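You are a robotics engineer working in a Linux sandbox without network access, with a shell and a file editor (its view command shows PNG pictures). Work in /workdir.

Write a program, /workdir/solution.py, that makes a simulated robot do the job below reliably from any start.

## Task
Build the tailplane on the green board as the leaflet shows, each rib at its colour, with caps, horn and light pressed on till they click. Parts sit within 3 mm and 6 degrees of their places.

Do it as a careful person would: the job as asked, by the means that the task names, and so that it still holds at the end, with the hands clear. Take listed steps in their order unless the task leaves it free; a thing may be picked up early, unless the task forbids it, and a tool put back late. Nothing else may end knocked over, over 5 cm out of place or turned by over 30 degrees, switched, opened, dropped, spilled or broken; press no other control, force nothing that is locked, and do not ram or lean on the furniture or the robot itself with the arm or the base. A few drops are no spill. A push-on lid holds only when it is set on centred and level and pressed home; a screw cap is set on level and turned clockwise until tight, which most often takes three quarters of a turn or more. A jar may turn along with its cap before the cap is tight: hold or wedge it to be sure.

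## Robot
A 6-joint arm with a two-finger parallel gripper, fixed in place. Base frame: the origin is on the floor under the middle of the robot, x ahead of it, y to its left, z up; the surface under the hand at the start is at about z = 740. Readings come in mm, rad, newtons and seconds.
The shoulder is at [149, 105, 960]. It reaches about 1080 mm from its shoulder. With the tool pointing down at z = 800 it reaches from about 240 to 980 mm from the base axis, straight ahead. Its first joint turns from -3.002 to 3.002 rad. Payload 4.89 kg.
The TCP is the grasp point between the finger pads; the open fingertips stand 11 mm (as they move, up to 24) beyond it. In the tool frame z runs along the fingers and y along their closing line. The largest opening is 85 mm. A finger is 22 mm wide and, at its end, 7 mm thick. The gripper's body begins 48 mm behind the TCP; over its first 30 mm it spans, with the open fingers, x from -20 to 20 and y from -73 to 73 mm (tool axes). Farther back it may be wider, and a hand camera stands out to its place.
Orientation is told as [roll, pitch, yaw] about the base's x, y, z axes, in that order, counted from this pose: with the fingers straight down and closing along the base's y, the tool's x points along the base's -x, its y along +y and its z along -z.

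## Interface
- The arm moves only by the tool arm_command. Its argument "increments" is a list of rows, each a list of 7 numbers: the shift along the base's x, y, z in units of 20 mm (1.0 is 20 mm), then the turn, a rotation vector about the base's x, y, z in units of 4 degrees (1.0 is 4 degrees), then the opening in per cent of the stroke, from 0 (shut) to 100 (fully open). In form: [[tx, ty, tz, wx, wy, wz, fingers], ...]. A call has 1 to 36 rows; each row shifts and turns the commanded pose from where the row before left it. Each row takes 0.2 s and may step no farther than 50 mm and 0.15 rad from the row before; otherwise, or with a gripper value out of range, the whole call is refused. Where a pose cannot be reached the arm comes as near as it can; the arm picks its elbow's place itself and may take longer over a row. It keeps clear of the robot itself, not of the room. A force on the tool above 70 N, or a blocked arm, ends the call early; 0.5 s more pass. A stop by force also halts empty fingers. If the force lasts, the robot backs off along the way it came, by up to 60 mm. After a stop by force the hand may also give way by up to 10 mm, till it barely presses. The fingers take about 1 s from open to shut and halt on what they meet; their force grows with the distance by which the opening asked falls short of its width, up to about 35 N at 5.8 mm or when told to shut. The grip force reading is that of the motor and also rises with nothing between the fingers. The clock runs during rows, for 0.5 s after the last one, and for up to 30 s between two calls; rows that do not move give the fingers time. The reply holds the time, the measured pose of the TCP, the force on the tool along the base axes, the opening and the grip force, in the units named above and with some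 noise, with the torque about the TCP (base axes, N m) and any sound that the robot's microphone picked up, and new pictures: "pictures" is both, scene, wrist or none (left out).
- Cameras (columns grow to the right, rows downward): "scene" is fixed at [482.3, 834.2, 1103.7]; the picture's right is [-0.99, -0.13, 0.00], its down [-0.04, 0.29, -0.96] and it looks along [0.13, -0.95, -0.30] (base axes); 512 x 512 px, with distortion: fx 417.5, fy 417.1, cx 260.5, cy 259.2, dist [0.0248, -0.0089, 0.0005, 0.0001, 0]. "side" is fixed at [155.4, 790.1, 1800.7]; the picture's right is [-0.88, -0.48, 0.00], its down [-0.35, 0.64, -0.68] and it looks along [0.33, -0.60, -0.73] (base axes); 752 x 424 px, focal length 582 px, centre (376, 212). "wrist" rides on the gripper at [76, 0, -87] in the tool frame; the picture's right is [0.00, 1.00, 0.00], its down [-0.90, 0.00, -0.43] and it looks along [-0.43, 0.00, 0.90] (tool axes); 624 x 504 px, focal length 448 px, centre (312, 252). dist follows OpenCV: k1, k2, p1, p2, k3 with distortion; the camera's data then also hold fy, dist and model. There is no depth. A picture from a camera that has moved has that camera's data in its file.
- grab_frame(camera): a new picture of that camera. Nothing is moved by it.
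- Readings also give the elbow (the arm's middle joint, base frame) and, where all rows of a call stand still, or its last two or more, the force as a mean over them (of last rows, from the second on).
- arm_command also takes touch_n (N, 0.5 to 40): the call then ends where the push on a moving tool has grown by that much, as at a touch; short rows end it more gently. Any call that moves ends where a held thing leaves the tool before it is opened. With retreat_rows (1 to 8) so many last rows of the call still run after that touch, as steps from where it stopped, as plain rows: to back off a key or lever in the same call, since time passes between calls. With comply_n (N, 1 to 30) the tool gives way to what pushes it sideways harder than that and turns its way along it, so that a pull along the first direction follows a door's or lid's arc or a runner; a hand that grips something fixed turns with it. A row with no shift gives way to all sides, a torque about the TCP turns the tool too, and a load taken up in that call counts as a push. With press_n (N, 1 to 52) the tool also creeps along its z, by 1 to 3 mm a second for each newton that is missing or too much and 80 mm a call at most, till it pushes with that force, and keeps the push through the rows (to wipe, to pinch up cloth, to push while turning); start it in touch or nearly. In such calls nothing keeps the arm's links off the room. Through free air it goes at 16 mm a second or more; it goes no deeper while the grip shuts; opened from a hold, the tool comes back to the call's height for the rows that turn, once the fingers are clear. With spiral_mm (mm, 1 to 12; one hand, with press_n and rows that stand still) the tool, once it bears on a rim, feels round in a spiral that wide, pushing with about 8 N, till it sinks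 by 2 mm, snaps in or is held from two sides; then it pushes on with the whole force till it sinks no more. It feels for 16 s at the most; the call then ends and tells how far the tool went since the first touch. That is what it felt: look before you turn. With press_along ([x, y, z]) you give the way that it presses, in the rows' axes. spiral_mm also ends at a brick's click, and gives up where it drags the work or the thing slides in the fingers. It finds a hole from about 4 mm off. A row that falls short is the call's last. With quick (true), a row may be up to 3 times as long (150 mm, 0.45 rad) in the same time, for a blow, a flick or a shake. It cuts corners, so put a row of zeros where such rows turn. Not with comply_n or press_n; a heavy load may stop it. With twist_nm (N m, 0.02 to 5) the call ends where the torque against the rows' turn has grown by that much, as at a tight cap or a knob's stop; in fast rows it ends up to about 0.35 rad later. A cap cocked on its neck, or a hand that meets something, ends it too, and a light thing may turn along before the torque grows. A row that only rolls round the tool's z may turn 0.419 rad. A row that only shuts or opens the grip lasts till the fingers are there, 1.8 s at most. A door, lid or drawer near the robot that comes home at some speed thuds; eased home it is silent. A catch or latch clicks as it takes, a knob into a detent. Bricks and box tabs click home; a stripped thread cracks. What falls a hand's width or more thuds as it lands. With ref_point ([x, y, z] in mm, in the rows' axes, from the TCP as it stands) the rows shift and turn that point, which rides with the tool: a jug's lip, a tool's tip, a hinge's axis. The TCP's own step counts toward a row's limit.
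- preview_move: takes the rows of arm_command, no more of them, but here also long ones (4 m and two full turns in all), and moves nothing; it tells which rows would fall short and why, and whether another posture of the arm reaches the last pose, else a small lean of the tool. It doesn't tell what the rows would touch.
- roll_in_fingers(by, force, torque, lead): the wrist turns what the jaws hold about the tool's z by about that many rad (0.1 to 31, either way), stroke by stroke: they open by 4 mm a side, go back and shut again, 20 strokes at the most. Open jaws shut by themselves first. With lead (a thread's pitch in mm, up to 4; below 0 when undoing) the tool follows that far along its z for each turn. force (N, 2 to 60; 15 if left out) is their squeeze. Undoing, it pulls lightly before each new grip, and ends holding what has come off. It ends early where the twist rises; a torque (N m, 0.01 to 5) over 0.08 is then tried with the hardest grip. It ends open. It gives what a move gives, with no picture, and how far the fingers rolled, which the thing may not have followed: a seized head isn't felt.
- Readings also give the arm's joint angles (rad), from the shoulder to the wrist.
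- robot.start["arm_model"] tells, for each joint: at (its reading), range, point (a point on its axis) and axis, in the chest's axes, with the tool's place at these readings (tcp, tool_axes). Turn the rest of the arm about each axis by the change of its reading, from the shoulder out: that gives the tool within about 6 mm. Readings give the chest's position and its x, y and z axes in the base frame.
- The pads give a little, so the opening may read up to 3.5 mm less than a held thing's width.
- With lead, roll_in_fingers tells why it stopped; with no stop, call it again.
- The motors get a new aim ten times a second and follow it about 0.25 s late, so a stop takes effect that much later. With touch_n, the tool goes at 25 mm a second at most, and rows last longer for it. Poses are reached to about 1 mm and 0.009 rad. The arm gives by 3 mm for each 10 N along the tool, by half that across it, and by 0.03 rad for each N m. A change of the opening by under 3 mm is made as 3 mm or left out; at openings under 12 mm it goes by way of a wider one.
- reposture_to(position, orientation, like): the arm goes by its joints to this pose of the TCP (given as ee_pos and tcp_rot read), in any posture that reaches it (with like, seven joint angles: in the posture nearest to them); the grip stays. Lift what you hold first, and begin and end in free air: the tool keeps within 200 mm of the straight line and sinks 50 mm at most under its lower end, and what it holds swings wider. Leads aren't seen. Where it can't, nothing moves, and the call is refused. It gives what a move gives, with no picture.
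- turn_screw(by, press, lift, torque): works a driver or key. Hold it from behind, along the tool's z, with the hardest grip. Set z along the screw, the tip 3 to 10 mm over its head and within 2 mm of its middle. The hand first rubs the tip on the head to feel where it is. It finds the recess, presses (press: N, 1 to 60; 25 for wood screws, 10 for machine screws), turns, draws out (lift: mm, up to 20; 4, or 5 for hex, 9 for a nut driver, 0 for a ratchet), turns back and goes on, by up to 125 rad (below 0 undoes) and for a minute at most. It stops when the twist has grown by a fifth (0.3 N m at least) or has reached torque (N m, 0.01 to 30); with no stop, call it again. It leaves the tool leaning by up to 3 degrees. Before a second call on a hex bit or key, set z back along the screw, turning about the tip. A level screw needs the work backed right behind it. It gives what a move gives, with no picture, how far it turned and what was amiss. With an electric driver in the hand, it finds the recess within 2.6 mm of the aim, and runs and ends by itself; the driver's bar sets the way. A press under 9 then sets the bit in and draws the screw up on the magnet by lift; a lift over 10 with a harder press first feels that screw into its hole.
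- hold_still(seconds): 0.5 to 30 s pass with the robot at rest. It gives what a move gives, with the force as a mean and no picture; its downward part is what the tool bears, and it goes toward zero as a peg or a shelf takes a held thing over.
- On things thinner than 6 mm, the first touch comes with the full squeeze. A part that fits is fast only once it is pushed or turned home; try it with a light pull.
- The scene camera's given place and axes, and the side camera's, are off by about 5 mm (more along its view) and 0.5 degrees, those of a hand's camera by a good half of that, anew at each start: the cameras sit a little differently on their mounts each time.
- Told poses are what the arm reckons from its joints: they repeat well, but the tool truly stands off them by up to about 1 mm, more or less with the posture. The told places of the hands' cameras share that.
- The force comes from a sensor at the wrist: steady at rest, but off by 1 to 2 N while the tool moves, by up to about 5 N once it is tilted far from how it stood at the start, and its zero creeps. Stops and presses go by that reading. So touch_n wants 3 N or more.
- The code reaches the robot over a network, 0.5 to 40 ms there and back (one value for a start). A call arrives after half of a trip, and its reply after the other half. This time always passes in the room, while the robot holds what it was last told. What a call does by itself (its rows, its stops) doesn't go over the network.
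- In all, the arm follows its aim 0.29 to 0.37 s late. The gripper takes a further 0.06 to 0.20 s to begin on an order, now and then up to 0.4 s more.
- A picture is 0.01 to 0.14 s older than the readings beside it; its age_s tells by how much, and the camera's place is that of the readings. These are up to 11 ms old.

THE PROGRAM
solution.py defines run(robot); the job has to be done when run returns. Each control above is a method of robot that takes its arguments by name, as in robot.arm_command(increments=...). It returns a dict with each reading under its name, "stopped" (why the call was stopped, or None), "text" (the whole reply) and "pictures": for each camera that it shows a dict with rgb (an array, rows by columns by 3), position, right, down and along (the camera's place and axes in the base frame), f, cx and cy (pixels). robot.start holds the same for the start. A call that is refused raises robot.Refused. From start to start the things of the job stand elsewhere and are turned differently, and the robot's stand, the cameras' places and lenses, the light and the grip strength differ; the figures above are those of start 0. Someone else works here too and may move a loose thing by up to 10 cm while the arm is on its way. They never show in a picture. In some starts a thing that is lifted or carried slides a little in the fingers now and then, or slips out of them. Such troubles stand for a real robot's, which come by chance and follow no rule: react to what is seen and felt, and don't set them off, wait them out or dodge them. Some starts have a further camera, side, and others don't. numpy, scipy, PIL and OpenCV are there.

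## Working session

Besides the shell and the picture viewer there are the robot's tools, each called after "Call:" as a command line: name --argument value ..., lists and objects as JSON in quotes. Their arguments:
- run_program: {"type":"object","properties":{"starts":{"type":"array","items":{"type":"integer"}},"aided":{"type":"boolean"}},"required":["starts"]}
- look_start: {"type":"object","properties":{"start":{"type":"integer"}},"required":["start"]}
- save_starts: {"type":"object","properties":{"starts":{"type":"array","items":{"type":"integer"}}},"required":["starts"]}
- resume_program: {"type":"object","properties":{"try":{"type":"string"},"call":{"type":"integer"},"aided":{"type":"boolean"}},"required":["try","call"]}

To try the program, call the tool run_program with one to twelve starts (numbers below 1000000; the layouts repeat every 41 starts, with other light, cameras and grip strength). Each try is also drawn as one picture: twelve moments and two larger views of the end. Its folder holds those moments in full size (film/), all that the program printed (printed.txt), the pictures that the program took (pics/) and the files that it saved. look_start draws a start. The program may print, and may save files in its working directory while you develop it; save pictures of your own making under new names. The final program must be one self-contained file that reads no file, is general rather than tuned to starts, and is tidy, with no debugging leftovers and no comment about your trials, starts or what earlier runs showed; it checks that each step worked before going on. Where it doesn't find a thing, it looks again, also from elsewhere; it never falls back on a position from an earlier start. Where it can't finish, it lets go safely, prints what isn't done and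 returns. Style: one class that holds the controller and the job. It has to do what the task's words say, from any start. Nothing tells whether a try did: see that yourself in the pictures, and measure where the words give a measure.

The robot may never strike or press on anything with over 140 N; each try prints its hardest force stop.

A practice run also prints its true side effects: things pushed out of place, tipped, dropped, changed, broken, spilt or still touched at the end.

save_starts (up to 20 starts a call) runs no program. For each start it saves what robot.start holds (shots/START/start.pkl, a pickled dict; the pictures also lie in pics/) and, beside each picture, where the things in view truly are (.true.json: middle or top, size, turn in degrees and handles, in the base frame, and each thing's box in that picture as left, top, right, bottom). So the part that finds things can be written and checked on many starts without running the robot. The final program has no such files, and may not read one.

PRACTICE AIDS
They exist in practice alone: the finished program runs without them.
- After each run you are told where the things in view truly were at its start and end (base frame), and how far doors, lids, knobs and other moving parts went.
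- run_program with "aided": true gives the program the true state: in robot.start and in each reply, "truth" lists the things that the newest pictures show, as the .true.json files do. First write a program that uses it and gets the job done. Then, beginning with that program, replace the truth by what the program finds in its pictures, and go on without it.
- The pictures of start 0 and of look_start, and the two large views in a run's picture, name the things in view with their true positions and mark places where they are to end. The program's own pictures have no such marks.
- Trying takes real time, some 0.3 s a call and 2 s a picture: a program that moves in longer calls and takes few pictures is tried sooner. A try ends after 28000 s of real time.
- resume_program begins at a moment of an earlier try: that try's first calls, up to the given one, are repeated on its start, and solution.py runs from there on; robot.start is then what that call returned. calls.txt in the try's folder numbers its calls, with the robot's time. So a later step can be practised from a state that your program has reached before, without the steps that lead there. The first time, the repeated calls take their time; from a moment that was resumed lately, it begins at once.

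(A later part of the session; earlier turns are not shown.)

```bash
cd /workdir && sed -n 330,640p src/h_builder.py
```

```text
        seen = sight(thing.shape, thing.pose, scenes, (), sigma=(1, 1, 0.2, 0.05, 0.05, 0.3))
        return seen.pose @ inv(thing.pose) if seen.support > 0.4 else np.eye(4)

    def misfit(self, part, views):
        """Measures a part that should be in its seat; returns how far it is off, a degree counting 0.5 mm."""
        scenes = self.scenes(views, part)
        seat = min((part.target @ pose(yaw=yaw) for yaw in part.turns), key=lambda s: part.shape.distance(s, part.pose))
        seen = sight(part.shape, seat, scenes, level(1.5, 1), (1, 1, 0.4, 1.5, 0.3, 1.5))
        others = [sight(part.shape, shifted(seat, Z * up), scenes, (3, 0, 4, 0, 800 / (part.shape.length + 40)), (3, 3, 4, 3, 3, 3))
                  for up in (3, 9)]
        other = max(others, key=lambda s: s.merit)
        seen = other if other.merit > seen.merit + 0.06 else seen
        if seen.merit < 0.25:
            return np.inf
        ends = [part.shape.middle + side * X * np.ptp(part.shape.corners[:, 0]) / 2 for side in (-1, 1)]
        off = max(*np.linalg.norm(apply(seen.pose, ends) - apply(seat, ends), axis=1),
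                  0.5 * np.linalg.norm(difference(seat, seen.pose)[3:]))
        part.pose = seat if off < 1.5 else seen.pose
        return off

    def check(self, parts, step):
        """Looks whether some parts are in their seats, closely where in doubt, and presses home what stands proud."""
        views = [view for x, swing in ((-70, 75), (0, 0), (70, -75))
                 for view in self.look_at(np.array([x, -10, 20]), 290, swing, 5)]
        for part in parts:
            limit = 3.0 if part.step == step else 6.0
            if not part.placed or part.carrier or self.misfit(part, views) < limit - 0.5:
                continue
            for pressed in (False, True):
                off = self.misfit(part, self.look_round(apply(part.seat, part.shape.middle), 170 + 0.3 * part.shape.length))
                if pressed or not limit < off < 12:
                    break
                self.tamp(part, [10])
            part.placed = off < limit
            if off == np.inf:
                part.lose(part.seat)

    # ------------------------------------------------------------ planning

    def stages(self, part):
        """Poses on the bare bench, within easy reach, where a part may be put down to grip it anew."""
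        cell, low = 4.0, np.array([BENCH_X[0], BENCH_Y[0]])
        bare = np.ones((int(np.ptp(BENCH_X) / cell), int(np.ptp(BENCH_Y) / cell)), np.uint8)
        last = np.array(bare.shape) - 1
        bare[tuple(np.clip((self.obstacles(part)[:, :2] - low) // cell, 0, last).astype(int).T)] = 0
        room = np.pad(cv2.distanceTransform(bare, cv2.DIST_L2, 5)[5:-5, 5:-5], 5) * cell
        spots = np.argwhere(bare[::3, ::3]) * 3
        off_reach = np.abs(np.hypot(*(low + spots * cell - self.shoulder[:2]).T) - 600)
        spots, off_reach = spots[off_reach < 200], off_reach[off_reach < 200]
        stages = []
        for rest, yaw in itertools.product(part.rests, (0, 90, 180, 270)):
            rest = pose(yaw=yaw) @ rest
            rest = shifted(rest, -apply(rest, part.shape.middle) * (1, 1, 0))
            outline = np.unique(apply(rest, part.shape.points)[:, :2] // (2 * cell), axis=0).astype(int) * 2 + 1
            least = room[tuple(np.clip(spots[:, None] + outline, 0, last).T)].min(0)
            worth = (least > 12) * np.minimum(least, 120) * (1 - off_reach / 400)
            for _ in range(3):
                if worth.any():
                    spot = spots[worth.argmax()]
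                    stages.append(shifted(rest, np.r_[low + spot * cell, 0]))
                    worth[np.linalg.norm(spots - spot, axis=1) * cell < 200] = 0
        return stages

    def next_carry(self, part):
        """The plan that takes a part to its seat, or to where it can be gripped better."""
        points = self.obstacles(part)
        plan = plan_carry(part, part.pose, part.target, points, self.shoulder, True)
        if plan.cost < 20:
            return plan
        for skewed in (False, True):
            plans = [plan_chain(part, self.stages(part), points, self.shoulder, skewed)]
            if not plans[0].grip:
                plans += [plan_to_wall(part, wall, side, points, self.shoulder, skewed)
                          for wall in part.walls for side in (0, 180)]
            plan = min(plans, key=lambda plan: plan.cost)
            if plan.grip:
                return plan
        raise NoGrip(f"there is no way to grip the {part.name}")

    # ------------------------------------------------------------ handling

    def take(self, part):
        """Looks closely at a part, grips it and lifts it; returns the plan that it follows."""
        for _ in range(3):
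            plan, before = self.next_carry(part), part.pose
            grasp = part.pose @ plan.grasp
            self.opening = plan.opening
            above = self.raised(shifted(grasp, 50 * Z))
            behind = self.raised(grasp @ pose(-Z * min((above - grasp)[2, 3] / -grasp[2, 2], 150)))
            self.travel(behind if self.is_free(behind, self.obstacles()) else above)
            self.confirm(part, self.take_view())
            if part.shape.distance(before, part.pose) < 3:
                break
        grasp = part.pose @ plan.grasp
        self.follow([shifted(grasp, Z * (self.aim - grasp)[2, 3]), shifted(grasp, 40 * Z)])
        self.settle(shifted(grasp, 40 * Z))
        if self.follow([grasp, grasp], step=5, touch_n=7):
            part.lose(part.pose)
            raise Trouble(f"the fingers met something beside the {part.name}")
        error = untwist(inv(self.tool) @ grasp)
        self.set_opening(0.0)
        if not max(plan.grip.width - 4.5, 1.5) < self.reply["width"] < plan.grip.width + 2.5:
            self.set_opening(plan.opening)
            part.lose(part.pose)
            raise Trouble(f"the fingers missed the {part.name}")
        self.held, self.in_hand = part, twist(error * (1, 0, 1, 0, 1, 0)) @ inv(plan.hold)
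        self.follow([shifted(self.aim, 14 * Z)], step=7)
        return plan

    def lower(self, goal, drop):
        """Lowers the held part till it is drop above its goal; returns by how much it falls short.

        Where a chamfer pushes the part aside, the hand gives way.
        """
        tool = goal @ inv(self.in_hand)
        above = shifted(tool, Z * (self.held.entry + 5))
        self.follow([shifted(above, Z * (self.aim - above)[2, 3]), above])
        self.settle(above, np.linalg.norm(apply(self.in_hand, self.held.shape.corners), axis=1).max())
        idle, depth, pushed = self.force, tool[2, 3] + drop, False
        for attempt in range(14):
            push = self.force - idle
            if attempt == 0 or (pushed and np.linalg.norm(push) < 2.5):
                self.follow([shifted(self.aim, Z * (depth - (0 if drop else 1.5) - self.aim[2, 3]))] * 2,
                            step=3.5, touch_n=9)
                pushed = False
            else:
                aside = np.clip(push[:2] / 5, -1.2, 1.2) * (np.abs(push[:2]) > 1.5)
                if push[2] > 14 and not aside.any():
                    break
                self.follow([shifted(self.aim, np.r_[aside, -2.0 * (push[2] < 14)])] * 2)
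                pushed = True
            if self.tool[2, 3] - depth < 1.3:
                break
        return self.tool[2, 3] - depth

    def push(self, forces):
        """Pushes straight down with growing forces till something clicks."""
        for force in forces:
            if not self.clicked:
                self.follow([self.aim] * 7, press_n=force, press_along=[0, 0, -1])
                self.aim = shifted(self.tool, -Z * force / 2.6)
        self.follow([shifted(self.tool, Z)])
        self.aim = self.tool

    def let_go(self, opening, place):
        self.held.pose, self.held = place, None
        self.set_opening(opening)
        self.rise()

    def put(self, plan):
        """Carries the held part to the goal of its plan, sets it in and lets go."""
        part = self.held
        self.clicked = False
        most = harmless_drop(part, plan.goal, plan.seating)
        site = Site(part.shape, plan.goal, self.obstacles(), self.shoulder, RELEASE_MARGINS, most + 2 * (most > 0))
        for attempt in range(3):
            hover = shifted(plan.goal, Y * 14 * (part.shape.length > 250))
            self.travel(self.raised(hover @ inv(self.in_hand)))
            view = self.take_view()
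            self.gauge(view)
            off_centre = apply(self.in_hand, plan.hold[:3, 3])[1]
            tool = plan.goal @ inv(self.in_hand) @ pose(Y * off_centre)
            (cost,), (opening,), (drop,) = site.stances(tool[None], plan.grip.width)
            if cost == np.inf or not site.admits(tool):
                raise Trouble(f"the {part.name} sits badly in the fingers")
            goal = self.offset_seen(part.carrier or self.board, view) @ plan.goal if plan.seating else plan.goal
            short = self.lower(goal, drop)
            if short < (3.5 if part.carrier else 1.8) + 2 * attempt or not plan.seating:
                break
        else:
            raise Trouble(f"the {part.name} does not go in")
        pressed = plan.seating and part.carrier is not None
        if pressed and not drop:
            self.push([22])
        self.let_go(opening + self.reply["width"] - plan.grip.width, plan.goal)
        if pressed and not self.clicked:
            self.tamp(part, (25, 38, 51))
        part.placed = self.clicked if pressed else plan.seating

    def tamp(self, part, forces):
        """Presses a part down with the shut fingers."""
        crown = apply(part.pose, part.crown)
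        tools = np.array([pose(crown + Z * fingertip(0), rot=turn(Z, yaw) @ DOWN) for yaw in range(0, 360, 30)])
        site = Site(part.shape, part.pose, self.obstacles(part), self.shoulder, RELEASE_MARGINS)
        room = np.minimum(site.others.spare(tools, 0.0)[:, 3], 6)
        tool = tools[np.argmin(posture_costs(tools, 0.0, self.shoulder) - room)]
        self.opening = 0.0
        self.travel(shifted(tool, 25 * Z))
        self.settle(shifted(tool, 14 * Z))
        self.follow([shifted(tool, -4 * Z)] * 2, step=3, touch_n=5)
        self.push(forces)
        self.rise()

    def stand_up(self, part, wall):
        """Pushes a flat part against a wall with one finger and rolls it upright there."""
        thickness, height = np.ptp(part.shape.corners, axis=0)[1:]
        along = apply(inv(wall.foot) @ part.pose, X * part.grips[1].best)[0]
        spot, away = (along, height - FULL_OPENING / 2, fingertip(FULL_OPENING) + 2.2), wall.foot[:3, 1]
        tools = np.array([wall.foot @ pose(spot, rot=turn(Z, yaw) @ DOWN) for yaw in (0, 180)])
        tool = tools[posture_costs(tools, FULL_OPENING, self.shoulder).argmin()]
        start = shifted(tool, away * (wall.gap + 4))
        part.lose(part.pose)
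        self.opening = FULL_OPENING
        self.travel(shifted(start, 35 * Z))
        self.settle(shifted(start, 20 * Z))
        if self.follow([start, start], step=5, touch_n=7):
            raise Trouble(f"the fingers met something beside the {part.name}")
        self.follow([shifted(tool, -4 * away)] * 2, step=3, touch_n=7)
        radius, contact = height - 2.2, self.tool
        arc = [shifted(contact, away * ((thickness - 2.2) * np.sin(a) + radius * np.cos(a) - height)
                       + Z * (radius * np.sin(a) + 2.2 * np.cos(a) - 2.2)) for a in np.radians(np.linspace(0, 86, 22))]
        self.follow(arc[:1] + arc + arc[-1:] + [shifted(arc[-1], 6 * Z)], step=3)
        self.rise()

    def drag(self, part):
        """Draws a part a little way into the open, with the shut fingers on top of it."""
        tool, shift = plan_drag(part, self.obstacles(part), self.shoulder, self.rng)
        part.lose(part.pose)
        if tool is None:
            raise Trouble(f"the {part.name} is out of reach")
        self.opening = 0.0
        self.travel(shifted(tool, 25 * Z))
        self.follow([shifted(tool, -4 * Z)] * 2, step=3, touch_n=4)
        self.aim = self.tool
        self.follow([shifted(self.tool, -1.5 * Z), shifted(self.tool, shift - 1.5 * Z)], step=3, touch_n=14)
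        self.rise()

    def set_aside(self):
        """Puts the held part down on the bare bench, or else where the hand is."""
        part, width = self.held, self.reply["width"]
        self.rise()
        stages = [stage @ pose(yaw=yaw) for stage in self.stages(part) for yaw in part.turns]
        tools = np.reshape(stages, (-1, 4, 4)) @ inv(self.in_hand)
        costs = posture_costs(tools, width, self.shoulder, 30) + 0.01 * np.linalg.norm((tools - self.tool)[:, :3, 3], axis=1)
        for tool in tools[np.argsort(costs)[:np.isfinite(costs).sum()]]:
            with contextlib.suppress(NoWay):
                self.travel(self.raised(tool, 20))
                break
        self.follow([shifted(self.aim, -Z * (self.aim[2, 3] - BENCH_Z))], step=4, touch_n=5)
        self.let_go(min(width + 12, FULL_OPENING), self.tool @ self.in_hand)
        part.lose(part.pose)

    # ------------------------------------------------------------ the job

    def prepare(self):
        """Finds the board, the leaflet's stand and the parts."""
        views = self.find_board()
        for x, distance, swing, tilt in ((0, 330, 0, -25), (-60, 260, 75, 0), (60, 260, -75, 0), (0, 250, 0, 15)):
            views += self.look_at(x * X, distance, swing, tilt)
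        self.calibrate(views)
        views += self.survey()
        self.leaflet.pose = spot_leaflet(self.leaflet.shape, self.scenes(views)).pose
        for part in sorted(self.parts, key=lambda part: part.name == "root block"):
            self.locate(part, views)

    def carry(self, part):
        """Brings a part to its seat or, failing that, to where it is easier to get at."""
        if part.pose is None:
            self.find_again(part)
        try:
            plan = self.take(part)
        except NoGrip:
            return self.drag(part)
        self.put(plan)
        if plan.wall:
            self.stand_up(part, plan.wall)

    def mount_part(self, part):
        """Carries a part till it is in its seat or has given trouble too often."""
        troubles = 0
        for _ in range(12):
            try:
                self.carry(part)
            except Trouble as trouble:
                print(f"Trouble: {trouble}.")
                troubles += 1
                if self.held is not None:
                    self.set_aside()
                self.rise()
            if part.placed or troubles > 4:
                return

    def build(self):
        self.prepare()
        for step in sorted({part.step for part in self.parts}):
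            due = [part for part in self.parts if part.step <= step]
            for _ in range(3):
                for part in due:
                    if not part.placed:
                        self.mount_part(part)
                self.check(due, step)
                if all(part.placed for part in due):
                    break
            else:
                raise Trouble(f"step {step} of the leaflet could not be finished")

    def run(self):
        try:
            self.build()
        except Trouble as trouble:
            print(f"Stopped: {trouble}.")
        self.follow([self.raised(self.aim, 200)])
        missing = [part.name for part in self.parts if not part.placed]
        print(f"Not in place: {', '.join(missing)}." if missing else "The tailplane is built.")


def run(robot):
    TailplaneBuilder(robot).run()
```

```bash
cd /workdir && cat dev/dbg.py dev/e9.py dev/p.py dev/lg.sh dev/rp.py dev/t19.py
```

```text
# ======================= development logging =======================
import time as _time, pickle as _pickle, traceback as _tb
np.set_printoptions(precision=1,suppress=True,linewidth=220)
_log=open('log.txt','w'); _n=[0]; _tiles=[]; _last=[None]; _fits=[]
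def LOG(*a): print(*a,file=_log,flush=True)
class _Robot:
    def __init__(s,r): s.r=r; s.start=r.start; s.Refused=r.Refused
    def __getattr__(s,k):
        f=getattr(s.r,k)
        def g(**kw):
            out=f(**kw); _n[0]+=1; _widths[_n[0]]=out.get('width')
            extra=[l for l in out['text'].split('\n') if not l.startswith(('time','ee_pos','tcp_rot','force','mean force','ft_torque','width','grasp_force','joint','elbow','chest','wrist','stopped in row')) and l.strip()]
            if out['stopped'] or (extra and k!='grab_frame') or 'press_n' in kw or (_inlower[0] and ('touch_n' in kw or _inlower[0]>1)):
                if _inlower[0]: _inlower[0]=2
                b=_B[0]; R=b.jig[:3,:3].T; t=apply(inv(b.jig),out['ee_pos'])
                LOG('      #%d'%_n[0],{q:v for q,v in kw.items() if q not in('increments','press_along')},'tcp',t,'F',R@out['force'],'T',np.round(100*R@out['ft_torque']),'w',out['width'],(out['stopped'] or '').replace('the force on the tool changed by as much as was asked','touch').replace('; the commanded pose now lies on the row\'s line, as far along as the tool got','')[:150],' | '.join(extra)[:260])
            return out
        return g
_inlower=[0]; _B=[None]; _widths={}
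_align=align
def align(*a,**k):
    _last[0]=m=_align(*a,**k); _fits.append(m); del _fits[:-8]; return m
def _tile(label,m=None):
    m=m or _last[0]
    for o in m.outlines[:1]:
        im=np.clip(255*(o.view.rgb[...,::-1]/255.)**0.77,0,255).astype(np.uint8)
        a=np.maximum(o.pixels.min(0)-30,0).astype(int); b=(o.pixels.max(0)+30).astype(int); im=im[a[1]:b[1],a[0]:b[0]]
        z=min(3,420/max(im.shape[:2])); im=cv2.resize(im,None,fx=z,fy=z,interpolation=cv2.INTER_CUBIC)
        for p in o.pixels: cv2.circle(im,tuple(np.round(((p-a+0.5)*z-0.5)*16).astype(int).tolist()),10,(255,0,255),-1,cv2.LINE_AA,4)
        im=np.pad(im,((16,0),(0,max(0,150-im.shape[1])),(0,0))); cv2.putText(im,'%d %s'%(_n[0],label),(1,12),0,0.42,(255,255,255),1,cv2.LINE_AA)
        import os; os.makedirs('fits',exist_ok=True); cv2.imwrite('fits/%03d_%s.jpg'%(_n[0],label.replace(' ','_')),im,[1,92])
def _wrap(name,after,before=None):
    f=getattr(TailplaneBuilder,name,None)
    if f is None: return
    def g(self,*a,**k):
        ctx=before(self,*a,**k) if before else None; t0=_time.process_time()
        try: r=f(self,*a,**k)
        except Trouble as e:
            LOG('   !! #%d %s: %s'%(_n[0],name,e))
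            if name in('confirm','gauge') and _last[0]: _tile('FAIL '+name); LOG('      support %.2f colour %.2f'%(_last[0].support,colour_share(_last[0].outlines)))
            raise
        after(self,r,ctx,_time.process_time()-t0,*a,**k); return r
    setattr(TailplaneBuilder,name,g)
def _state(b):
    _pickle.dump(dict(jig=b.jig,gains=b.gains,mount=b.mount,err=b.mount_error,leaflet=b.leaflet.pose,parts=[(p.pose,p.placed) for p in b.parts]),open('state%03d.pkl'%_n[0],'wb'))
def _q(): return 'sup %.2f col %.2f'%(_last[0].support,colour_share(_last[0].outlines))
def _plan(b,p,c,t,part,*a):
    LOG('   plan cost %.1f w %.0f open %.0f tip'%(p.cost,p.grip.width,p.opening),apply(p.hold,Z*fingertip(p.grip.width)),'lean %.0f %.0f'%(lean(part.pose@p.grasp),lean(p.goal@p.hold)),'skew' if not np.allclose(p.hold,p.grasp) else '','goal',untwist(p.goal),'%.1fs'%t)
_wrap('next_carry',_plan)
_wrap('calibrate',lambda b,r,c,t,v:LOG('calibrated',untwist(b.jig),untwist(b.mount_error),'%.2f'%r.support))
_wrap('locate',lambda b,r,c,t,p,*a,**k:LOG('   #%d locate %-17s %.2f'%(_n[0],p.name,r),*([] if p.pose is None else [apply(p.pose,p.shape.middle).round(),'up',p.pose[2,:3].round(2).tolist(),'yaw %.0f'%heading(p.pose[:,0])]),'%.0fs'%t))
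for _k in('stand_up','drag'): _wrap(_k,lambda *a:_inlower.__setitem__(0,0),lambda b,p,*a,_k=_k:(LOG('   #%d %s'%(_n[0],_k),p.name),_state(b),_inlower.__setitem__(0,2)))
_wrap('confirm',lambda b,r,c,t,p,*a:(LOG('   #%d confirm'%_n[0],_q(),difference(c,p.pose)),_tile('confirm '+p.name)),lambda b,p,*a:p.pose)
_wrap('gauge',lambda b,r,c,t,*a:(LOG('   #%d gauge'%_n[0],'sup %.2f col %.2f'%(r.support,colour_share(r.outlines)),r.x,'+-',r.spread,'w',b.reply['width'],'%.1fs'%t),_tile('gauge '+b.held.name,r)))
_wrap('offset_seen',lambda b,r,c,t,th,v:(LOG('   offset',th.name,_q(),difference(th.pose,r@th.pose)),th is b.board or _tile('offset '+th.name)))
def _insp(b,r,c,t,p,v):
    s=min((p.seat@pose(yaw=y) for y in p.turns),key=lambda s:p.shape.distance(s,p.pose))
    if r>1.5 or p.step==max(q.step for q in b.parts if q.placed or q is p):
        LOG('   #%d misfit %-16s %.1f'%(_n[0],p.name,r),difference(s,p.pose),len(v),'!!' if r>2.5 else '')
_wrap('misfit',_insp)
_wrap('check',lambda b,r,c,t,*a:(LOG('   check %.0fs'%t),_state(b)))
_wrap('find_again',lambda *a:None,lambda b,p:(LOG('   find_again',p.name,p.last_at),_state(b)))
_wrap('follow',lambda *a,**k:None); _wrap('put',lambda *a,**k:None); _wrap('set_aside',lambda *a,**k:LOG('   set aside'))
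_wrap('lower',lambda b,r,c,t,g,d,*a:(LOG('   lower drop %.0f short'%d,np.round(r,1),'off',difference(g,b.tool@b.in_hand)),_inlower.__setitem__(0,0)),lambda *a:_inlower.__setitem__(0,1))
_wrap('take',lambda b,r,c,t,p:LOG('   #%d took w %.1f'%(_n[0],b.reply['width'])),lambda b,p:(LOG('== %s (after #%d, t=%.0f)'%(p.name,_n[0],b.reply['time'])),_state(b)))
for _k in('push','tamp','feel_in'): _wrap(_k,lambda b,r,c,t,*a,_k=_k,**k:LOG('   #%d %s'%(_n[0],_k),a[-1],'clicked',b.clicked))
_run=run
def run(robot):
    _pickle.dump(robot.start,open('start.pkl','wb')); r=_Robot(robot); _init=TailplaneBuilder.__init__
    def init(self,*a): _B[0]=self; _init(self,*a)
    TailplaneBuilder.__init__=init
    try: _run(r)
    except Exception: LOG(_tb.format_exc()); raise
    finally: LOG('end #%d cpu %.0f'%(_n[0],_time.process_time())); _state(_B[0]); _pickle.dump(_widths,open('widths.pkl','wb'))

# drops parts on purpose and lets the program recover
import random as _random
def _drop(b,plan,share):
    part=b.held; hover=b.raised(plan.goal@inv(b.in_hand)); path=b.route(hover)
    poses=[b.aim]
    for g in path:
        s=poses[-1]; c=difference(s,g); n=int(max(np.linalg.norm(c[:3])/40,np.linalg.norm(c[3:])/7.5))+1
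        poses+=[moved(s,c*(i+1)/n) for i in range(n)]
    k=max(2,int(share*(len(poses)-1))); poses=(poses+[poses[-1]]*3)[max(0,k+3-36):k+4]
    if np.linalg.norm((poses[0]-b.aim)[:3,3])>1: b.follow([poses[0]])
    ch=[difference(b.jig@p,b.jig@q) for p,q in zip(poses,poses[1:])]
    rows=[[*c[:3]/20,*c[3:]/4,0.0 if i<len(ch)-4 else min(100,(b.reply['width']+14)/0.85)] for i,c in enumerate(ch)]
    b.opening=rows[-1][-1]*0.85; b.read(b.robot.arm_command(increments=np.array(rows).tolist())); b.aim=poses[-1]
    b.held=None; part.lose(poses[-3]@b.in_hand); LOG('   FORCED DROP',part.name,'%.2f'%share,part.last_at)
_put=TailplaneBuilder.put; _dropped=set(); _rng=[None]
def _put2(b,plan):
    p=b.held
    if p.name in _todo and p.name not in _dropped:
        _dropped.add(p.name); _drop(b,plan,_rng[0].uniform(0.15,0.95)); raise Trouble('x')
    _put(b,plan)
TailplaneBuilder.put=_put2; _todo=set()
def _build(b):
    _rng[0]=rng=_random.Random(int(b.robot.start['ee_pos'][0]*10)+SEED)
    _todo.update(p.name for p in b.parts if re.search(DROP,p.name) and rng.random()<SHARE)
    b.prepare()
    for step in sorted({p.step for p in b.parts}):
        due=[p for p in b.parts if p.step<=step]
        if step>LAST: break
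        for _ in range(2):
            for p in due:
                if not p.placed and not hasattr(p,'failed'):
                    b.mount_part(p)
                    if not p.placed: p.failed=True; LOG('GAVE UP',p.name); print('GAVE UP',p.name)
            b.check(due,step)
            if all(p.placed or hasattr(p,'failed') for p in due): break
        if sum(hasattr(p,'failed') for p in due)>1: break
TailplaneBuilder.build=_build
_print=print
def print(*a,**k):
    if k or not str(a[0]).startswith('Trouble'): _print(*a,**k)
DROP,SHARE,SEED,LAST='spar|red|green rib|white',1,0,3
#!/bin/bash
# lg.sh tag from [lines]: a short view of a log
awk "/$2/,0" /workdir/runs/$1*/log.txt | grep -v -E "offset|  check |follow:| put:| take:" | sed -E 's/\+- \[[^]]*\]//; s/stopped in row [0-9]+: //; s/ +/ /g; s/\[ /[/g; s/ T \[[^]]*\]//; s/\{.touch_n.: ([0-9]+)\}/t\1/; s/ [0-9.]+s$//' | cut -c1-${4:-150} | head -${3:-60}
"""replay helper: a builder at call n of a run"""
from lib import *
import json,re,os
class Fake:
    def __init__(s,start): s.start=start
    def grab_frame(s,camera): return {'pictures':{'wrist':s.pic}}
def picture(run,n):
    calls=[int(l.split()[0]) for l in open(run+'/calls.txt') if 'grab_frame' in l]
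    n=sorted(int(os.path.basename(f)[:3]) for f in glob.glob(run+'/pics/*_wrist.png'))[1:][calls.index(n)]
    j=json.load(open(f'{run}/pics/{n:03d}_wrist.json')); j=j.get('camera',j) if isinstance(j.get('camera'),dict) else j
    j['rgb']=cv2.imread(f'{run}/pics/{n:03d}_wrist.png')[...,::-1].copy(); return j
def at(tag,n,width=None):
    run=glob.glob(f'/workdir/runs/{tag}*')[0]; s=int(run.split('start')[-1])
    f=f'{run}/start.pkl' if os.path.exists(f'{run}/start.pkl') else f'/workdir/shots/{s}/start.pkl'
    b=TailplaneBuilder(Fake(pickle.load(open(f,'rb')))); b.run=run
    st=pickle.load(open([f for f in sorted(glob.glob(run+'/state*.pkl')) if int(f[-7:-4])<=n][-1],'rb'))
    b.jig,b.gains,b.mount,b.mount_error,b.leaflet.pose=st['jig'],st['gains'],st['mount'],st['err'],st['leaflet']; b.room.pose=np.eye(4)
    for p,(q,ok) in zip(b.parts,st['parts']): p.pose,p.placed=q,ok
    b.P={p.name:p for p in b.parts}
    return b
def shot(b,n,width=None):
    b.robot.pic=picture(b.run,n)
    if width is None: width=[w for k,w in pickle.load(open(b.run+'/widths.pkl','rb')).items() if k<=n and w is not None][-1]
    b.reply={'width':width}; v=b.take_view(); b.tool=b.aim=inv(b.jig)@v.told@inv(b.mount); return v
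from rp import *
import sys,re
def desc(b,p,pl):
    tip=apply(pl.hold,Z*fingertip(pl.grip.width))
    return '[%.0f ax%d w%.0f/%.0f tip%s lean %.0f>%.0f%s -> %s]'%(pl.cost,pl.grip.axis,pl.grip.width,pl.opening,tip.round().astype(int).tolist(),lean(p.pose@pl.grasp),lean(pl.goal@pl.hold),' skew' if not np.allclose(pl.hold,pl.grasp) else '','SEAT' if pl.seating else 'up%s at%s'%(pl.goal[2,:3].round().astype(int).tolist(),apply(pl.goal,p.shape.middle)[:2].round().astype(int).tolist()))
def chain(b,p):
    out=[]; t0=time.time(); keep=p.pose
    for k in range(6):
        try: pl=b.next_carry(p)
        except Trouble as e: out.append('NO WAY'); break
        out.append(desc(b,p,pl))
        if pl.seating or pl.wall: break
        p.pose=pl.goal
    p.pose=keep
    return '\n        '.join(out)+' %.0fs'%(time.time()-t0)
if __name__=='__main__':
    b=at('016_start4',60)
    b=at('016_start4',38); start=[p.pose for p in b.parts]
    for p in b.parts:
        if re.search(sys.argv[1],p.name):
            for r in p.rests[1:]:
                q=pose(yaw=30)@r; p.pose=shifted(q,(np.array([230,-195,0]) if p.step>2 else np.array([0,90,12]))-apply(q,p.shape.middle)*(1,1,0))
                if p.step==2: p.pose=shifted(r,np.array([0,90,12])-apply(r,p.shape.middle)*(1,1,0))
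                elif p.step<7: p.pose=shifted(q,np.array([0,-190,0])-apply(q,p.shape.middle)*(1,1,0))
                print(p.name,'up',r[2,:3].round(1),'\n       ',chain(b,p),flush=True)
        p.pose=p.seat; p.placed=True
```

```bash
cd /workdir && ls runs; grep -H -E "left the tool|slipped" runs/*/log.txt | cut -c1-260
```

```text
003_start0
004_start0
005_start0
006_start2
007_start0
008_start0
008_start1
008_start8
009_start0
010_start1
011_start1
012_start0
012_start2
013_start0
014_start0
014_start2
014_start8
015_start10
015_start4
015_start9
016_start0
016_start2
016_start4
017_start3
017_start5
runs/011_start1/log.txt:      #332 {} tcp [198.9 -40.5 107.8] F [0.8 0.3 0.3] T [-2. 11.  0.] w 0.0 stopped in row 11: the held thing left the tool; the commanded pose is now  
runs/014_start0/log.txt:      #38 {} tcp [  5.8 -93.1 118. ] F [-0.8  0.1  0.1] T [ -2. -16.   0.] w 0.0 stopped in row 6: the held thing left the tool; the commanded pose is now the measured one 
runs/014_start0/log.txt:   !! #38 follow: the main spar slipped out of the fingers
runs/014_start0/log.txt:   !! #38 put: the main spar slipped out of the fingers
runs/016_start0/log.txt:      #212 {} tcp [-102.6  -40.2  114.4] F [-0.6  0.  -0.6] T [-0. -9. -1.] w 0.0 stopped in row 11: the held thing left the tool; the commanded pose is now the measured one 
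runs/016_start0/log.txt:   !! #212 follow: the root bracket slipped out of the fingers
runs/016_start0/log.txt:   !! #212 put: the root bracket slipped out of the fingers
runs/016_start2/log.txt:      #146 {} tcp [-246.2 -118.8  122.7] F [-1.1 -0.5 -0.7] T [  8. -18.   0.] w 0.0 stopped in row 4: the held thing left the tool; the commanded pose is now the measured one 
runs/016_start2/log.txt:   !! #146 follow: the white rib slipped out of the fingers
runs/016_start2/log.txt:   !! #146 put: the white rib slipped out of the fingers
runs/016_start2/log.txt:      #164 {} tcp [-170.9  -70.   124.1] F [-0.5 -0.2  0.2] T [  1. -10.  -1.] w 0.0 stopped in row 7: the held thing left the tool; the commanded pose is now the measured one 
runs/016_start2/log.txt:   !! #164 follow: the white rib slipped out of the fingers
runs/016_start2/log.txt:   !! #164 put: the white rib slipped out of the fingers
runs/017_start5/log.txt:      #208 {} tcp [-206.6  -25.    30. ] F [-0.4 -0.4  1.3] T [ 7. -9.  1.] w 0.0 stopped in row 1: the held thing left the tool; the commanded pose is now the measured one 
```

```bash
cd /workdir && cat src/f_find.py
```

```text
# ---------------------------------------------------------------- finding things

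def grey_gains(colours):
    """Gains that make the nearly grey ones among some colours grey."""
    colours = np.vstack([colours[np.linalg.norm(tones(colours)[:, 1:], axis=1) < 0.25], [[128] * 3]]) + 1.0
    return 1 / np.median(colours / colours.mean(1, keepdims=True), axis=0)


def bench_colours(view):
    x, y, _ = np.moveaxis(view.ground(BENCH_Z), -1, 0)
    return view.rgb[(np.abs(x) < 450) & (y > -245) & (y < 170) & ((np.abs(x) > 220) | (y < -125)) & ~view.hand]


def spot_board(views, shoulder):
    """The likeliest pose of the board within the arm's reach, and how much of it looks green."""
    cell = 6.0
    xs, ys = (at + np.arange(-1200, 1201, cell) for at in shoulder[:2])
    total, weights = np.zeros((len(ys), len(xs))), 1e-9
    for view in views:
        green = ramp(-view.tones[..., 1], 0.08, 0.16) * ramp(view.tones[..., 2], -0.3, -0.15)
        flat, weight = view.flatten(np.float32(green), xs, ys, 0.0)
        total, weights = total + flat * (weight > 0), weights + (weight > 0)
    evidence = np.float32(total / weights - 0.3 * (weights > 0.5))
    within = np.abs(np.hypot(xs - shoulder[0], ys[:, None] - shoulder[1]) - 700) < 300
    best = (-np.inf, None)
    for yaw in range(0, 180, 3):
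        stamp = np.zeros((91, 91), np.uint8)
        corners = np.array(oblong((-205, 205), (-117, 117))) @ turn(Z, yaw)[:2, :2].T / cell + 45
        cv2.fillPoly(stamp, [np.round(corners * 16).astype(np.int32)], 1, shift=4)
        ring = cv2.dilate(stamp, np.ones((7, 7))) - stamp
        score = within * cv2.filter2D(evidence, -1, np.float32(stamp - 1.0 * ring) / stamp.sum(),
                                      borderType=cv2.BORDER_CONSTANT)
        row, col = np.unravel_index(score.argmax(), score.shape)
        if score[row, col] > best[0]:
            best = score[row, col], pose((xs[col], ys[row], 0), yaw)
    score, found = best
    if apply(inv(found), shoulder)[1] > 0:
        found = found @ pose(yaw=180)
    return found, score / 0.7


def stamp(shape, place, size, cell):
    """The materials of a shape as seen from straight above, round the origin."""
    image = np.full((size, size), BENCH, np.uint8)
    faces = [(apply(place, corners), material) for corners, normal, material in shape.faces
             if normal @ place[2, :3] > 0.05]
    for corners, material in sorted(faces, key=lambda face: face[0][:, 2].max()):
        outline = np.round((corners[:, :2] / cell + size // 2) * 16).astype(np.int32)
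        cv2.fillPoly(image, [outline], material, shift=4)
    return image


def guesses(shape, rest, period, scenes, window, count):
    """The poses within a window of the bench in which a resting shape best covers its colours."""
    cell = 2.0
    xs, ys = (np.arange(*limits, cell) for limits in window)
    rest = shifted(rest, -apply(rest, shape.middle) * (1, 1, 0))
    skin = apply(rest, shape.skin)
    radius = np.hypot(*skin[:, :2].T).max()
    size = 2 * int(radius / cell) + 11
    shares = np.bincount(stamp(shape, rest, size, cell).ravel(), minlength=len(MATERIALS))
    shares[BENCH] = 0
    evidence = {}
    for material in np.flatnonzero(shares > 0.1 * shares.sum()):
        flats = [view.flatten(view.likeness(MATERIALS[material]) * (canvas.material <= BOARD), xs, ys,
                              min(np.percentile(skin[:, 2], 70), skin[:, 2].min() + 30))
                 for view, canvas in scenes]
        evidence[material] = sum(f * w for f, w in flats) / (sum(w for _, w in flats) + 1e-3)
    best, best_yaw = np.zeros((2, len(ys), len(xs)), np.float32)
    for yaw in np.arange(0, period, 3 if radius > 100 else 6 if radius > 30 else 15):
        image = stamp(shape, pose(yaw=yaw) @ rest, size, cell)
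        body = np.uint8(image != BENCH)
        ring = cv2.dilate(body, np.ones((9, 9))) - cv2.dilate(body, np.ones((3, 3)))
        score = sum(cv2.filter2D(seen, -1, np.float32((image == m) / body.sum() - 0.7 * ring / ring.sum()),
                                 borderType=cv2.BORDER_CONSTANT) for m, seen in evidence.items())
        best_yaw[score > best] = yaw
        best = np.maximum(best, score)
    found, floor = [], max(0.1, 0.5 * best.max())
    while len(found) < count and best.max() > floor:
        row, col = np.unravel_index(best.argmax(), best.shape)
        found.append(pose((xs[col], ys[row], 0), best_yaw[row, col]) @ rest)
        cv2.circle(best, (int(col), int(row)), int(np.clip(0.2 * radius, 12, 40) / cell), 0, -1)
    return found


@dataclass
class Sighting:
    """A pose of a shape with the shares of its edges and colours that the pictures bear out."""
    pose: np.ndarray
    support: float = 0.0
    colour: float = 0.0

    @property
    def merit(self):
        return self.support * np.sqrt(self.colour)


def colour_share(outlines):
    """How well the worst matched of a shape's main materials shows where it should."""
    seen = {}
    for outline in outlines:
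        canvas, view = outline.canvas, outline.view
        own = (canvas.owner == SELF) & ~view.hand
        for material in set(np.unique(canvas.material[own])) - {BOARD, STEEL, HOLE}:
            inner = cv2.erode(np.uint8(own & (canvas.material == material)), np.ones((2, 2))) > 0
            seen.setdefault(material, []).append(view.likeness(MATERIALS[material])[inner])
    seen = [np.concatenate(values) for values in seen.values()]
    return min([min(1.0, values.mean() / 0.6) for values in seen if len(values) > 20], default=0.0)


def sight(shape, guess, scenes, ranges, sigma=(5, 5, 0.3, 0.1, 0.1, 5), most=4):
    """Refines a guess in the views that show it best.

    ranges and sigma go with shifts along, across and up, and turns about these three.
    """
    marks = apply(guess, shape.points[::max(1, len(shape.points) // 60)])
    worth = np.array([sample(np.float32(~view.hand), view.project(marks)[None])[0]
                      / np.linalg.norm(view.camera[:3, 3] - marks, axis=1) for view, _ in scenes])
    chosen = []
    while len(chosen) < most and worth.max(initial=0) > 1e-4:
        chosen.append(worth.sum(1).argmax())
        worth[:, worth[chosen[-1]] > 0] *= 0.3
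        worth[chosen[-1]] = 0
    scenes = [scenes[i] for i in chosen]
    if not scenes:
        return Sighting(guess)
    long_side = guess[:3, 0] if abs(guess[2, 0]) < 0.7 else guess[:3, 2]
    pivot = pose(apply(guess, shape.middle), heading(long_side))
    local = inv(pivot) @ guess
    match = align(shape, scenes, lambda x, view: inv(view.camera) @ pivot @ twist(x) @ local, sigma,
                  {key: size for key, size in enumerate(ranges) if size})
    return Sighting(pivot @ twist(match.x) @ local, match.support, colour_share(match.outlines))


def level(shift, spin):
    """The ranges for a sighting that keeps its height and its tilt."""
    return shift, shift, 0, 0, 0, spin


def search(part, rests, scenes, window=(BENCH_X, BENCH_Y)):
    """The best sighting of a part that lies in one of some resting poses."""
    length, sightings = part.shape.length, []
    for rest in rests:
        period = 360 / len(part.turns) if rest[2, 2] > 0.9 else 360
        for guess in guesses(part.shape, rest, period, scenes, window, 3):
            pivot = pose(apply(guess, part.shape.middle))
            flips = (0, 180) if period == 360 else (0,)
            sightings += [sight(part.shape, pivot @ pose(yaw=flip) @ inv(pivot) @ guess, scenes,
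                                level(5 + 0.03 * length, 0 if period < 90 else 3 + 300 / length)) for flip in flips]
    return max(sightings, key=lambda s: s.merit, default=Sighting(None))


RELIEF_CELL = 0.5


def height_map(points, low, high):
    """The height of the bench, or of the points on it, in a grid between two corners."""
    size = np.ceil((high - low)[:2] / RELIEF_CELL).astype(int)
    cells = np.round((points - low)[:, :2] / RELIEF_CELL).astype(int)
    inside = np.all((cells >= 0) & (cells < size), axis=1)
    heights = np.full(size, BENCH_Z, np.float32)
    np.maximum.at(heights, tuple(cells[inside].T), points[inside, 2].astype(np.float32))
    return cv2.morphologyEx(heights, cv2.MORPH_CLOSE, np.ones((9, 9)))


class Clues:
    """What one view shows of a shape's colours and of edges that nothing known explains."""

    def __init__(self, shape, view, canvas):
        self.view, self.camera = view, np.float32(inv(view.camera))
        self.nearness = np.where(view.hand, np.float32(1), canvas.nearness)
        x, y, _ = np.moveaxis(view.ground(BENCH_Z + 15), -1, 0)
        on_bench = (x > BENCH_X[0] - 20) & (x < BENCH_X[1]) & (y > BENCH_Y[0] - 25) & (y < BENCH_Y[1])
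        materials = {face[2] for face in shape.faces} - {STEEL, HOLE, INK}
        likes = [(view.likeness(MATERIALS[m]) * on_bench, np.uint8(canvas.material == m)) for m in materials]
        like = np.max([grown(like, 1) for like, _ in likes], 0)
        new = np.max([grown(like * (1 - grown(known, 3)), 2) for like, known in likes], 0)
        self.colour = np.float32(0.8 * new + 1.4 * np.minimum(1.5 * like, 1) - 1.2)
        slopes = np.array(view.slopes(1)) * np.float32([1, 2, 2])
        steepest = np.square(slopes).sum(0).argmax(-1)[None, ..., None]
        gx, gy = np.take_along_axis(slopes, steepest, -1)[..., 0]
        edges = (cv2.Canny(np.int16(1000 * gx), np.int16(1000 * gy), 50, 110, L2gradient=True) > 0) & ~view.hand
        drawn = np.float32(canvas.material + 16.0 * canvas.owner + 0.02 * canvas.light)
        edges &= (grown(drawn, 2) + grown(-drawn, 2) < 0.9) & (grown(like, 3) > 0.3)
        slant = np.degrees(np.arctan2(gx, -gy))
        self.distances = np.array([
            cv2.distanceTransform(np.uint8(~edges | (np.abs(wrap(2 * (slant - angle))) > 45)), cv2.DIST_L2, 3)
            for angle in np.arange(0, 180, 15)])

    def look_up(self, x, y, z):
        """The pixel numbers of points in the camera's frame, and whether the view can show them."""
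        view, depth = self.view, np.maximum(z, 20)
        col, row = (np.int32(a / depth * np.float32(f) + np.float32(c + 0.5))
                    for a, f, c in zip((x, y), view.focal, view.centre))
        within = (col >= 0) & (col < view.size[1]) & (row >= 0) & (row < view.size[0]) & (z > 20)
        cells = (row * view.size[1] + col) * within
        return cells, within & (self.nearness.take(cells) * (z - 3) < 1)

    def edge_fit(self, shape, ids, rots, origins, slack):
        """For many poses, how much of some edge points lies on edges, and how much could."""
        rots = self.camera[:3, :3] @ rots
        origins = np.float32(apply(self.camera, origins))
        points, tangents = np.float32(shape.points[ids]), np.float32(shape.tangents[ids])
        x, y, z = (rots[:, i] @ points.T + origins[:, i:i + 1] for i in range(3))
        tx, ty, tz = (rots[:, i] @ tangents.T for i in range(3))
        eyes = -np.einsum("pij,pi->pj", rots, origins)
        one, two = (eyes @ np.float32(n[ids].T) > np.sum(n[ids] * points, 1) for n in (shape.side1, shape.side2))
        cells, seen = self.look_up(x, y, z)
        dx, dy = tx - tz * x / z, ty - tz * y / z
        weights = (np.float32(one != two) + np.float32(0.3 * shape.sharp[ids]) * (one & two)) * np.hypot(dx, dy) * seen
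        bins = np.int32(np.arctan2(dy, dx) * np.float32(12 / np.pi) + np.float32(24.5)) % 12
        fit = np.maximum(1 - self.distances.take(bins * self.nearness.size + cells) / np.float32(slack), 0)
        return (weights * fit).sum(1), weights.sum(1)


def grown(image, pixels):
    return cv2.dilate(image, np.ones((2 * pixels + 1,) * 2))


def novelty(clues, low, size, cell):
    """A grid that is high where the views agree on a shape's colours."""
    points = np.float32(low + cell * np.indices(size).reshape(3, -1).T)
    total, views = np.zeros((2, len(points)), np.float32)
    for clue in clues:
        cells, seen = clue.look_up(*(clue.camera[:3, :3] @ points.T + clue.camera[:3, 3:]))
        total += seen * clue.colour.take(cells)
        views += seen
    return (total / (views + 1)).reshape(size)


def hunt(shape, scenes, points, window, rng):
    """The best sighting of a shape that has fallen on to some points, in whatever pose.

    Random poses are let down till they touch; those that best fit colours and edges are varied further.
    """
    cell = 2.0 if shape.length < 100 else 3.0
    low, high = np.array([*window, (BENCH_Z, 100)], float).T
    size = np.ceil((high - low) / cell).astype(int)
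    clues = [Clues(shape, *scene) for scene in scenes]
    fine = novelty(clues, low, size, cell)
    coarse = gaussian_filter(np.maximum(fine, 0), min(5, 0.1 * shape.length) / cell)
    seeds = low + cell * np.argwhere((coarse > 0.25 * coarse.max()) & (fine > 0.15))
    if not len(seeds):
        return Sighting(None)
    floor = cv2.erode(height_map(points, low, high), np.ones((5, 5)))
    telling = shape.lengths * np.where(shape.sharp, 1, 0.5)
    ids = rng.choice(len(telling), min(int(110 + 0.4 * shape.length), len(telling)), False, telling / telling.sum())
    marks = np.float32(shape.points[ids] - shape.middle)
    levers = np.sqrt(np.square(marks).mean(0).sum() - np.square(marks).mean(0))

    def let_down(rots, spots, sharpness):
        x, y, z = np.moveaxis(rots @ marks.T, 1, 0)
        x, y = x + np.float32(spots[:, :1] - low[0]), y + np.float32(spots[:, 1:2] - low[1])
        under = floor.take(np.ravel_multi_index([np.int32(a / RELIEF_CELL) for a in (x, y)], floor.shape, "clip"))
        spots = np.c_[spots[:, :2], (under - z).max(1)]
        cells = [np.int32(a / cell + 0.5) for a in (x, y, z + spots[:, 2:] - BENCH_Z)]
        grid = np.float32(sharpness * fine + 2 * (1 - sharpness) * coarse)
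        scores = 0.4 * grid.take(np.ravel_multi_index(cells, size, "clip")).mean(1) - 0.001 * spots[:, 2]
        good = np.argsort(-scores)[:6000]
        fit, most = np.sum([clue.edge_fit(shape, ids, rots[good], spots[good] - rots[good] @ shape.middle,
                                          12 - 9 * sharpness) for clue in clues], 0)
        scores[good] += fit / (most + 0.3 * len(ids))
        return spots, scores

    count = 40000
    rolls = np.where(rng.random(count) < 0.5, rng.uniform(0, 360, count), 90 * rng.integers(4, size=count))
    pitches = rng.normal(0, 3500 / shape.length, count) * rng.random(count)
    rots = Rotation.from_euler("xyz", np.c_[rolls, pitches, rng.uniform(0, 360, count)], degrees=True)
    spots = rng.choice(seeds, count) + rots.apply(X) * rng.normal(0, 0.12 * shape.length, (count, 1))
    for sharpness in np.linspace(0, 1, 20):
        matrices = np.float32(rots.as_matrix())
        spots, scores = let_down(matrices, spots, sharpness)
        order = np.argsort(-scores)
        places = np.round(spots[order, :2] / (10 + 0.1 * shape.length))
        best = order[np.sort(np.unique(np.c_[places, np.round(1.5 * matrices[order].reshape(-1, 9))],
                                       axis=0, return_index=True)[1])[:250]]
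        found = [pose(spots[i], rot=matrices[i]) @ pose(-shape.middle) for i in best]
        parents = np.repeat(best, 32)
        steps = np.exp(rng.uniform(-1, 2.5 - sharpness, (len(parents), 1))) * (np.arange(len(parents)) % 32 > 0)[:, None]
        quarters = rng.integers(1, 4, steps.shape) * (rng.random(steps.shape) < 0.15) * (steps > 0)
        flips = np.pi / 2 * quarters * np.eye(3)[rng.integers(3, size=len(parents))]
        swings = 0.5 * steps / levers * rng.normal(size=flips.shape)
        rots = rots[parents] * Rotation.from_rotvec(flips) * Rotation.from_rotvec(swings)
        spots = np.clip(spots[parents] + 0.7 * steps * rng.normal(size=flips.shape), low, high)
    distinct = []
    for guess in found:
        if len(distinct) < 10 and all(np.percentile(tree.query(apply(guess, marks + shape.middle))[0], 92) > 2.2
                                      for _, tree in distinct):
            distinct.append((guess, KDTree(apply(guess, shape.skin))))
    swing = np.minimum(np.degrees(2.5 / levers), 15)
    return max((sight(shape, guess, scenes, (3, 3, 3, swing[0], *[min(swing[1:])] * 2), (3, 3, 2, 8, 4, 6))
                for guess, _ in distinct), key=lambda s: s.merit)


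def steadied(part, seen, scenes):
    """A sighting, or the nearest one with the tilt of a resting pose if that fits about as well."""
    if seen.pose is None:
        return seen
    place = part.righted(seen.pose)
    up = max(((rest @ pose(yaw=yaw))[2, :3] for rest in part.rests for yaw in part.turns), key=lambda u: u @ place[2, :3])
    pivot = pose(apply(place, part.shape.middle))
    guess = pivot @ pose(rot=Rotation.align_vectors([Z], [place[:3, :3] @ up])[0].as_matrix()) @ inv(pivot) @ place
    rested = sight(part.shape, guess, scenes, (2, 2, 2, 0, 0, 500 / part.shape.length), (3, 3, 2, 0.1, 0.1, 15))
    return rested if rested.merit > 0.93 * seen.merit else seen


def spot_leaflet(shape, scenes):
    """The leaflet behind the board, found by the white margin along its lower edge."""
    margin = Shape().box((-210, 210), (-4, 4), (0, 1), "white").done()
    found = guesses(margin, pose(Z * BENCH_Z), 180, scenes, (BENCH_X, (125, BENCH_Y[1])), 2)
    found = [g @ pose(yaw=0 if g[0, 0] > 0 else 180) @ pose(-7 * Y) for g in found]
    return max((sight(shape, g, scenes, level(14, 3), most=5) for g in found),
               key=lambda s: s.support, default=Sighting(None))
```

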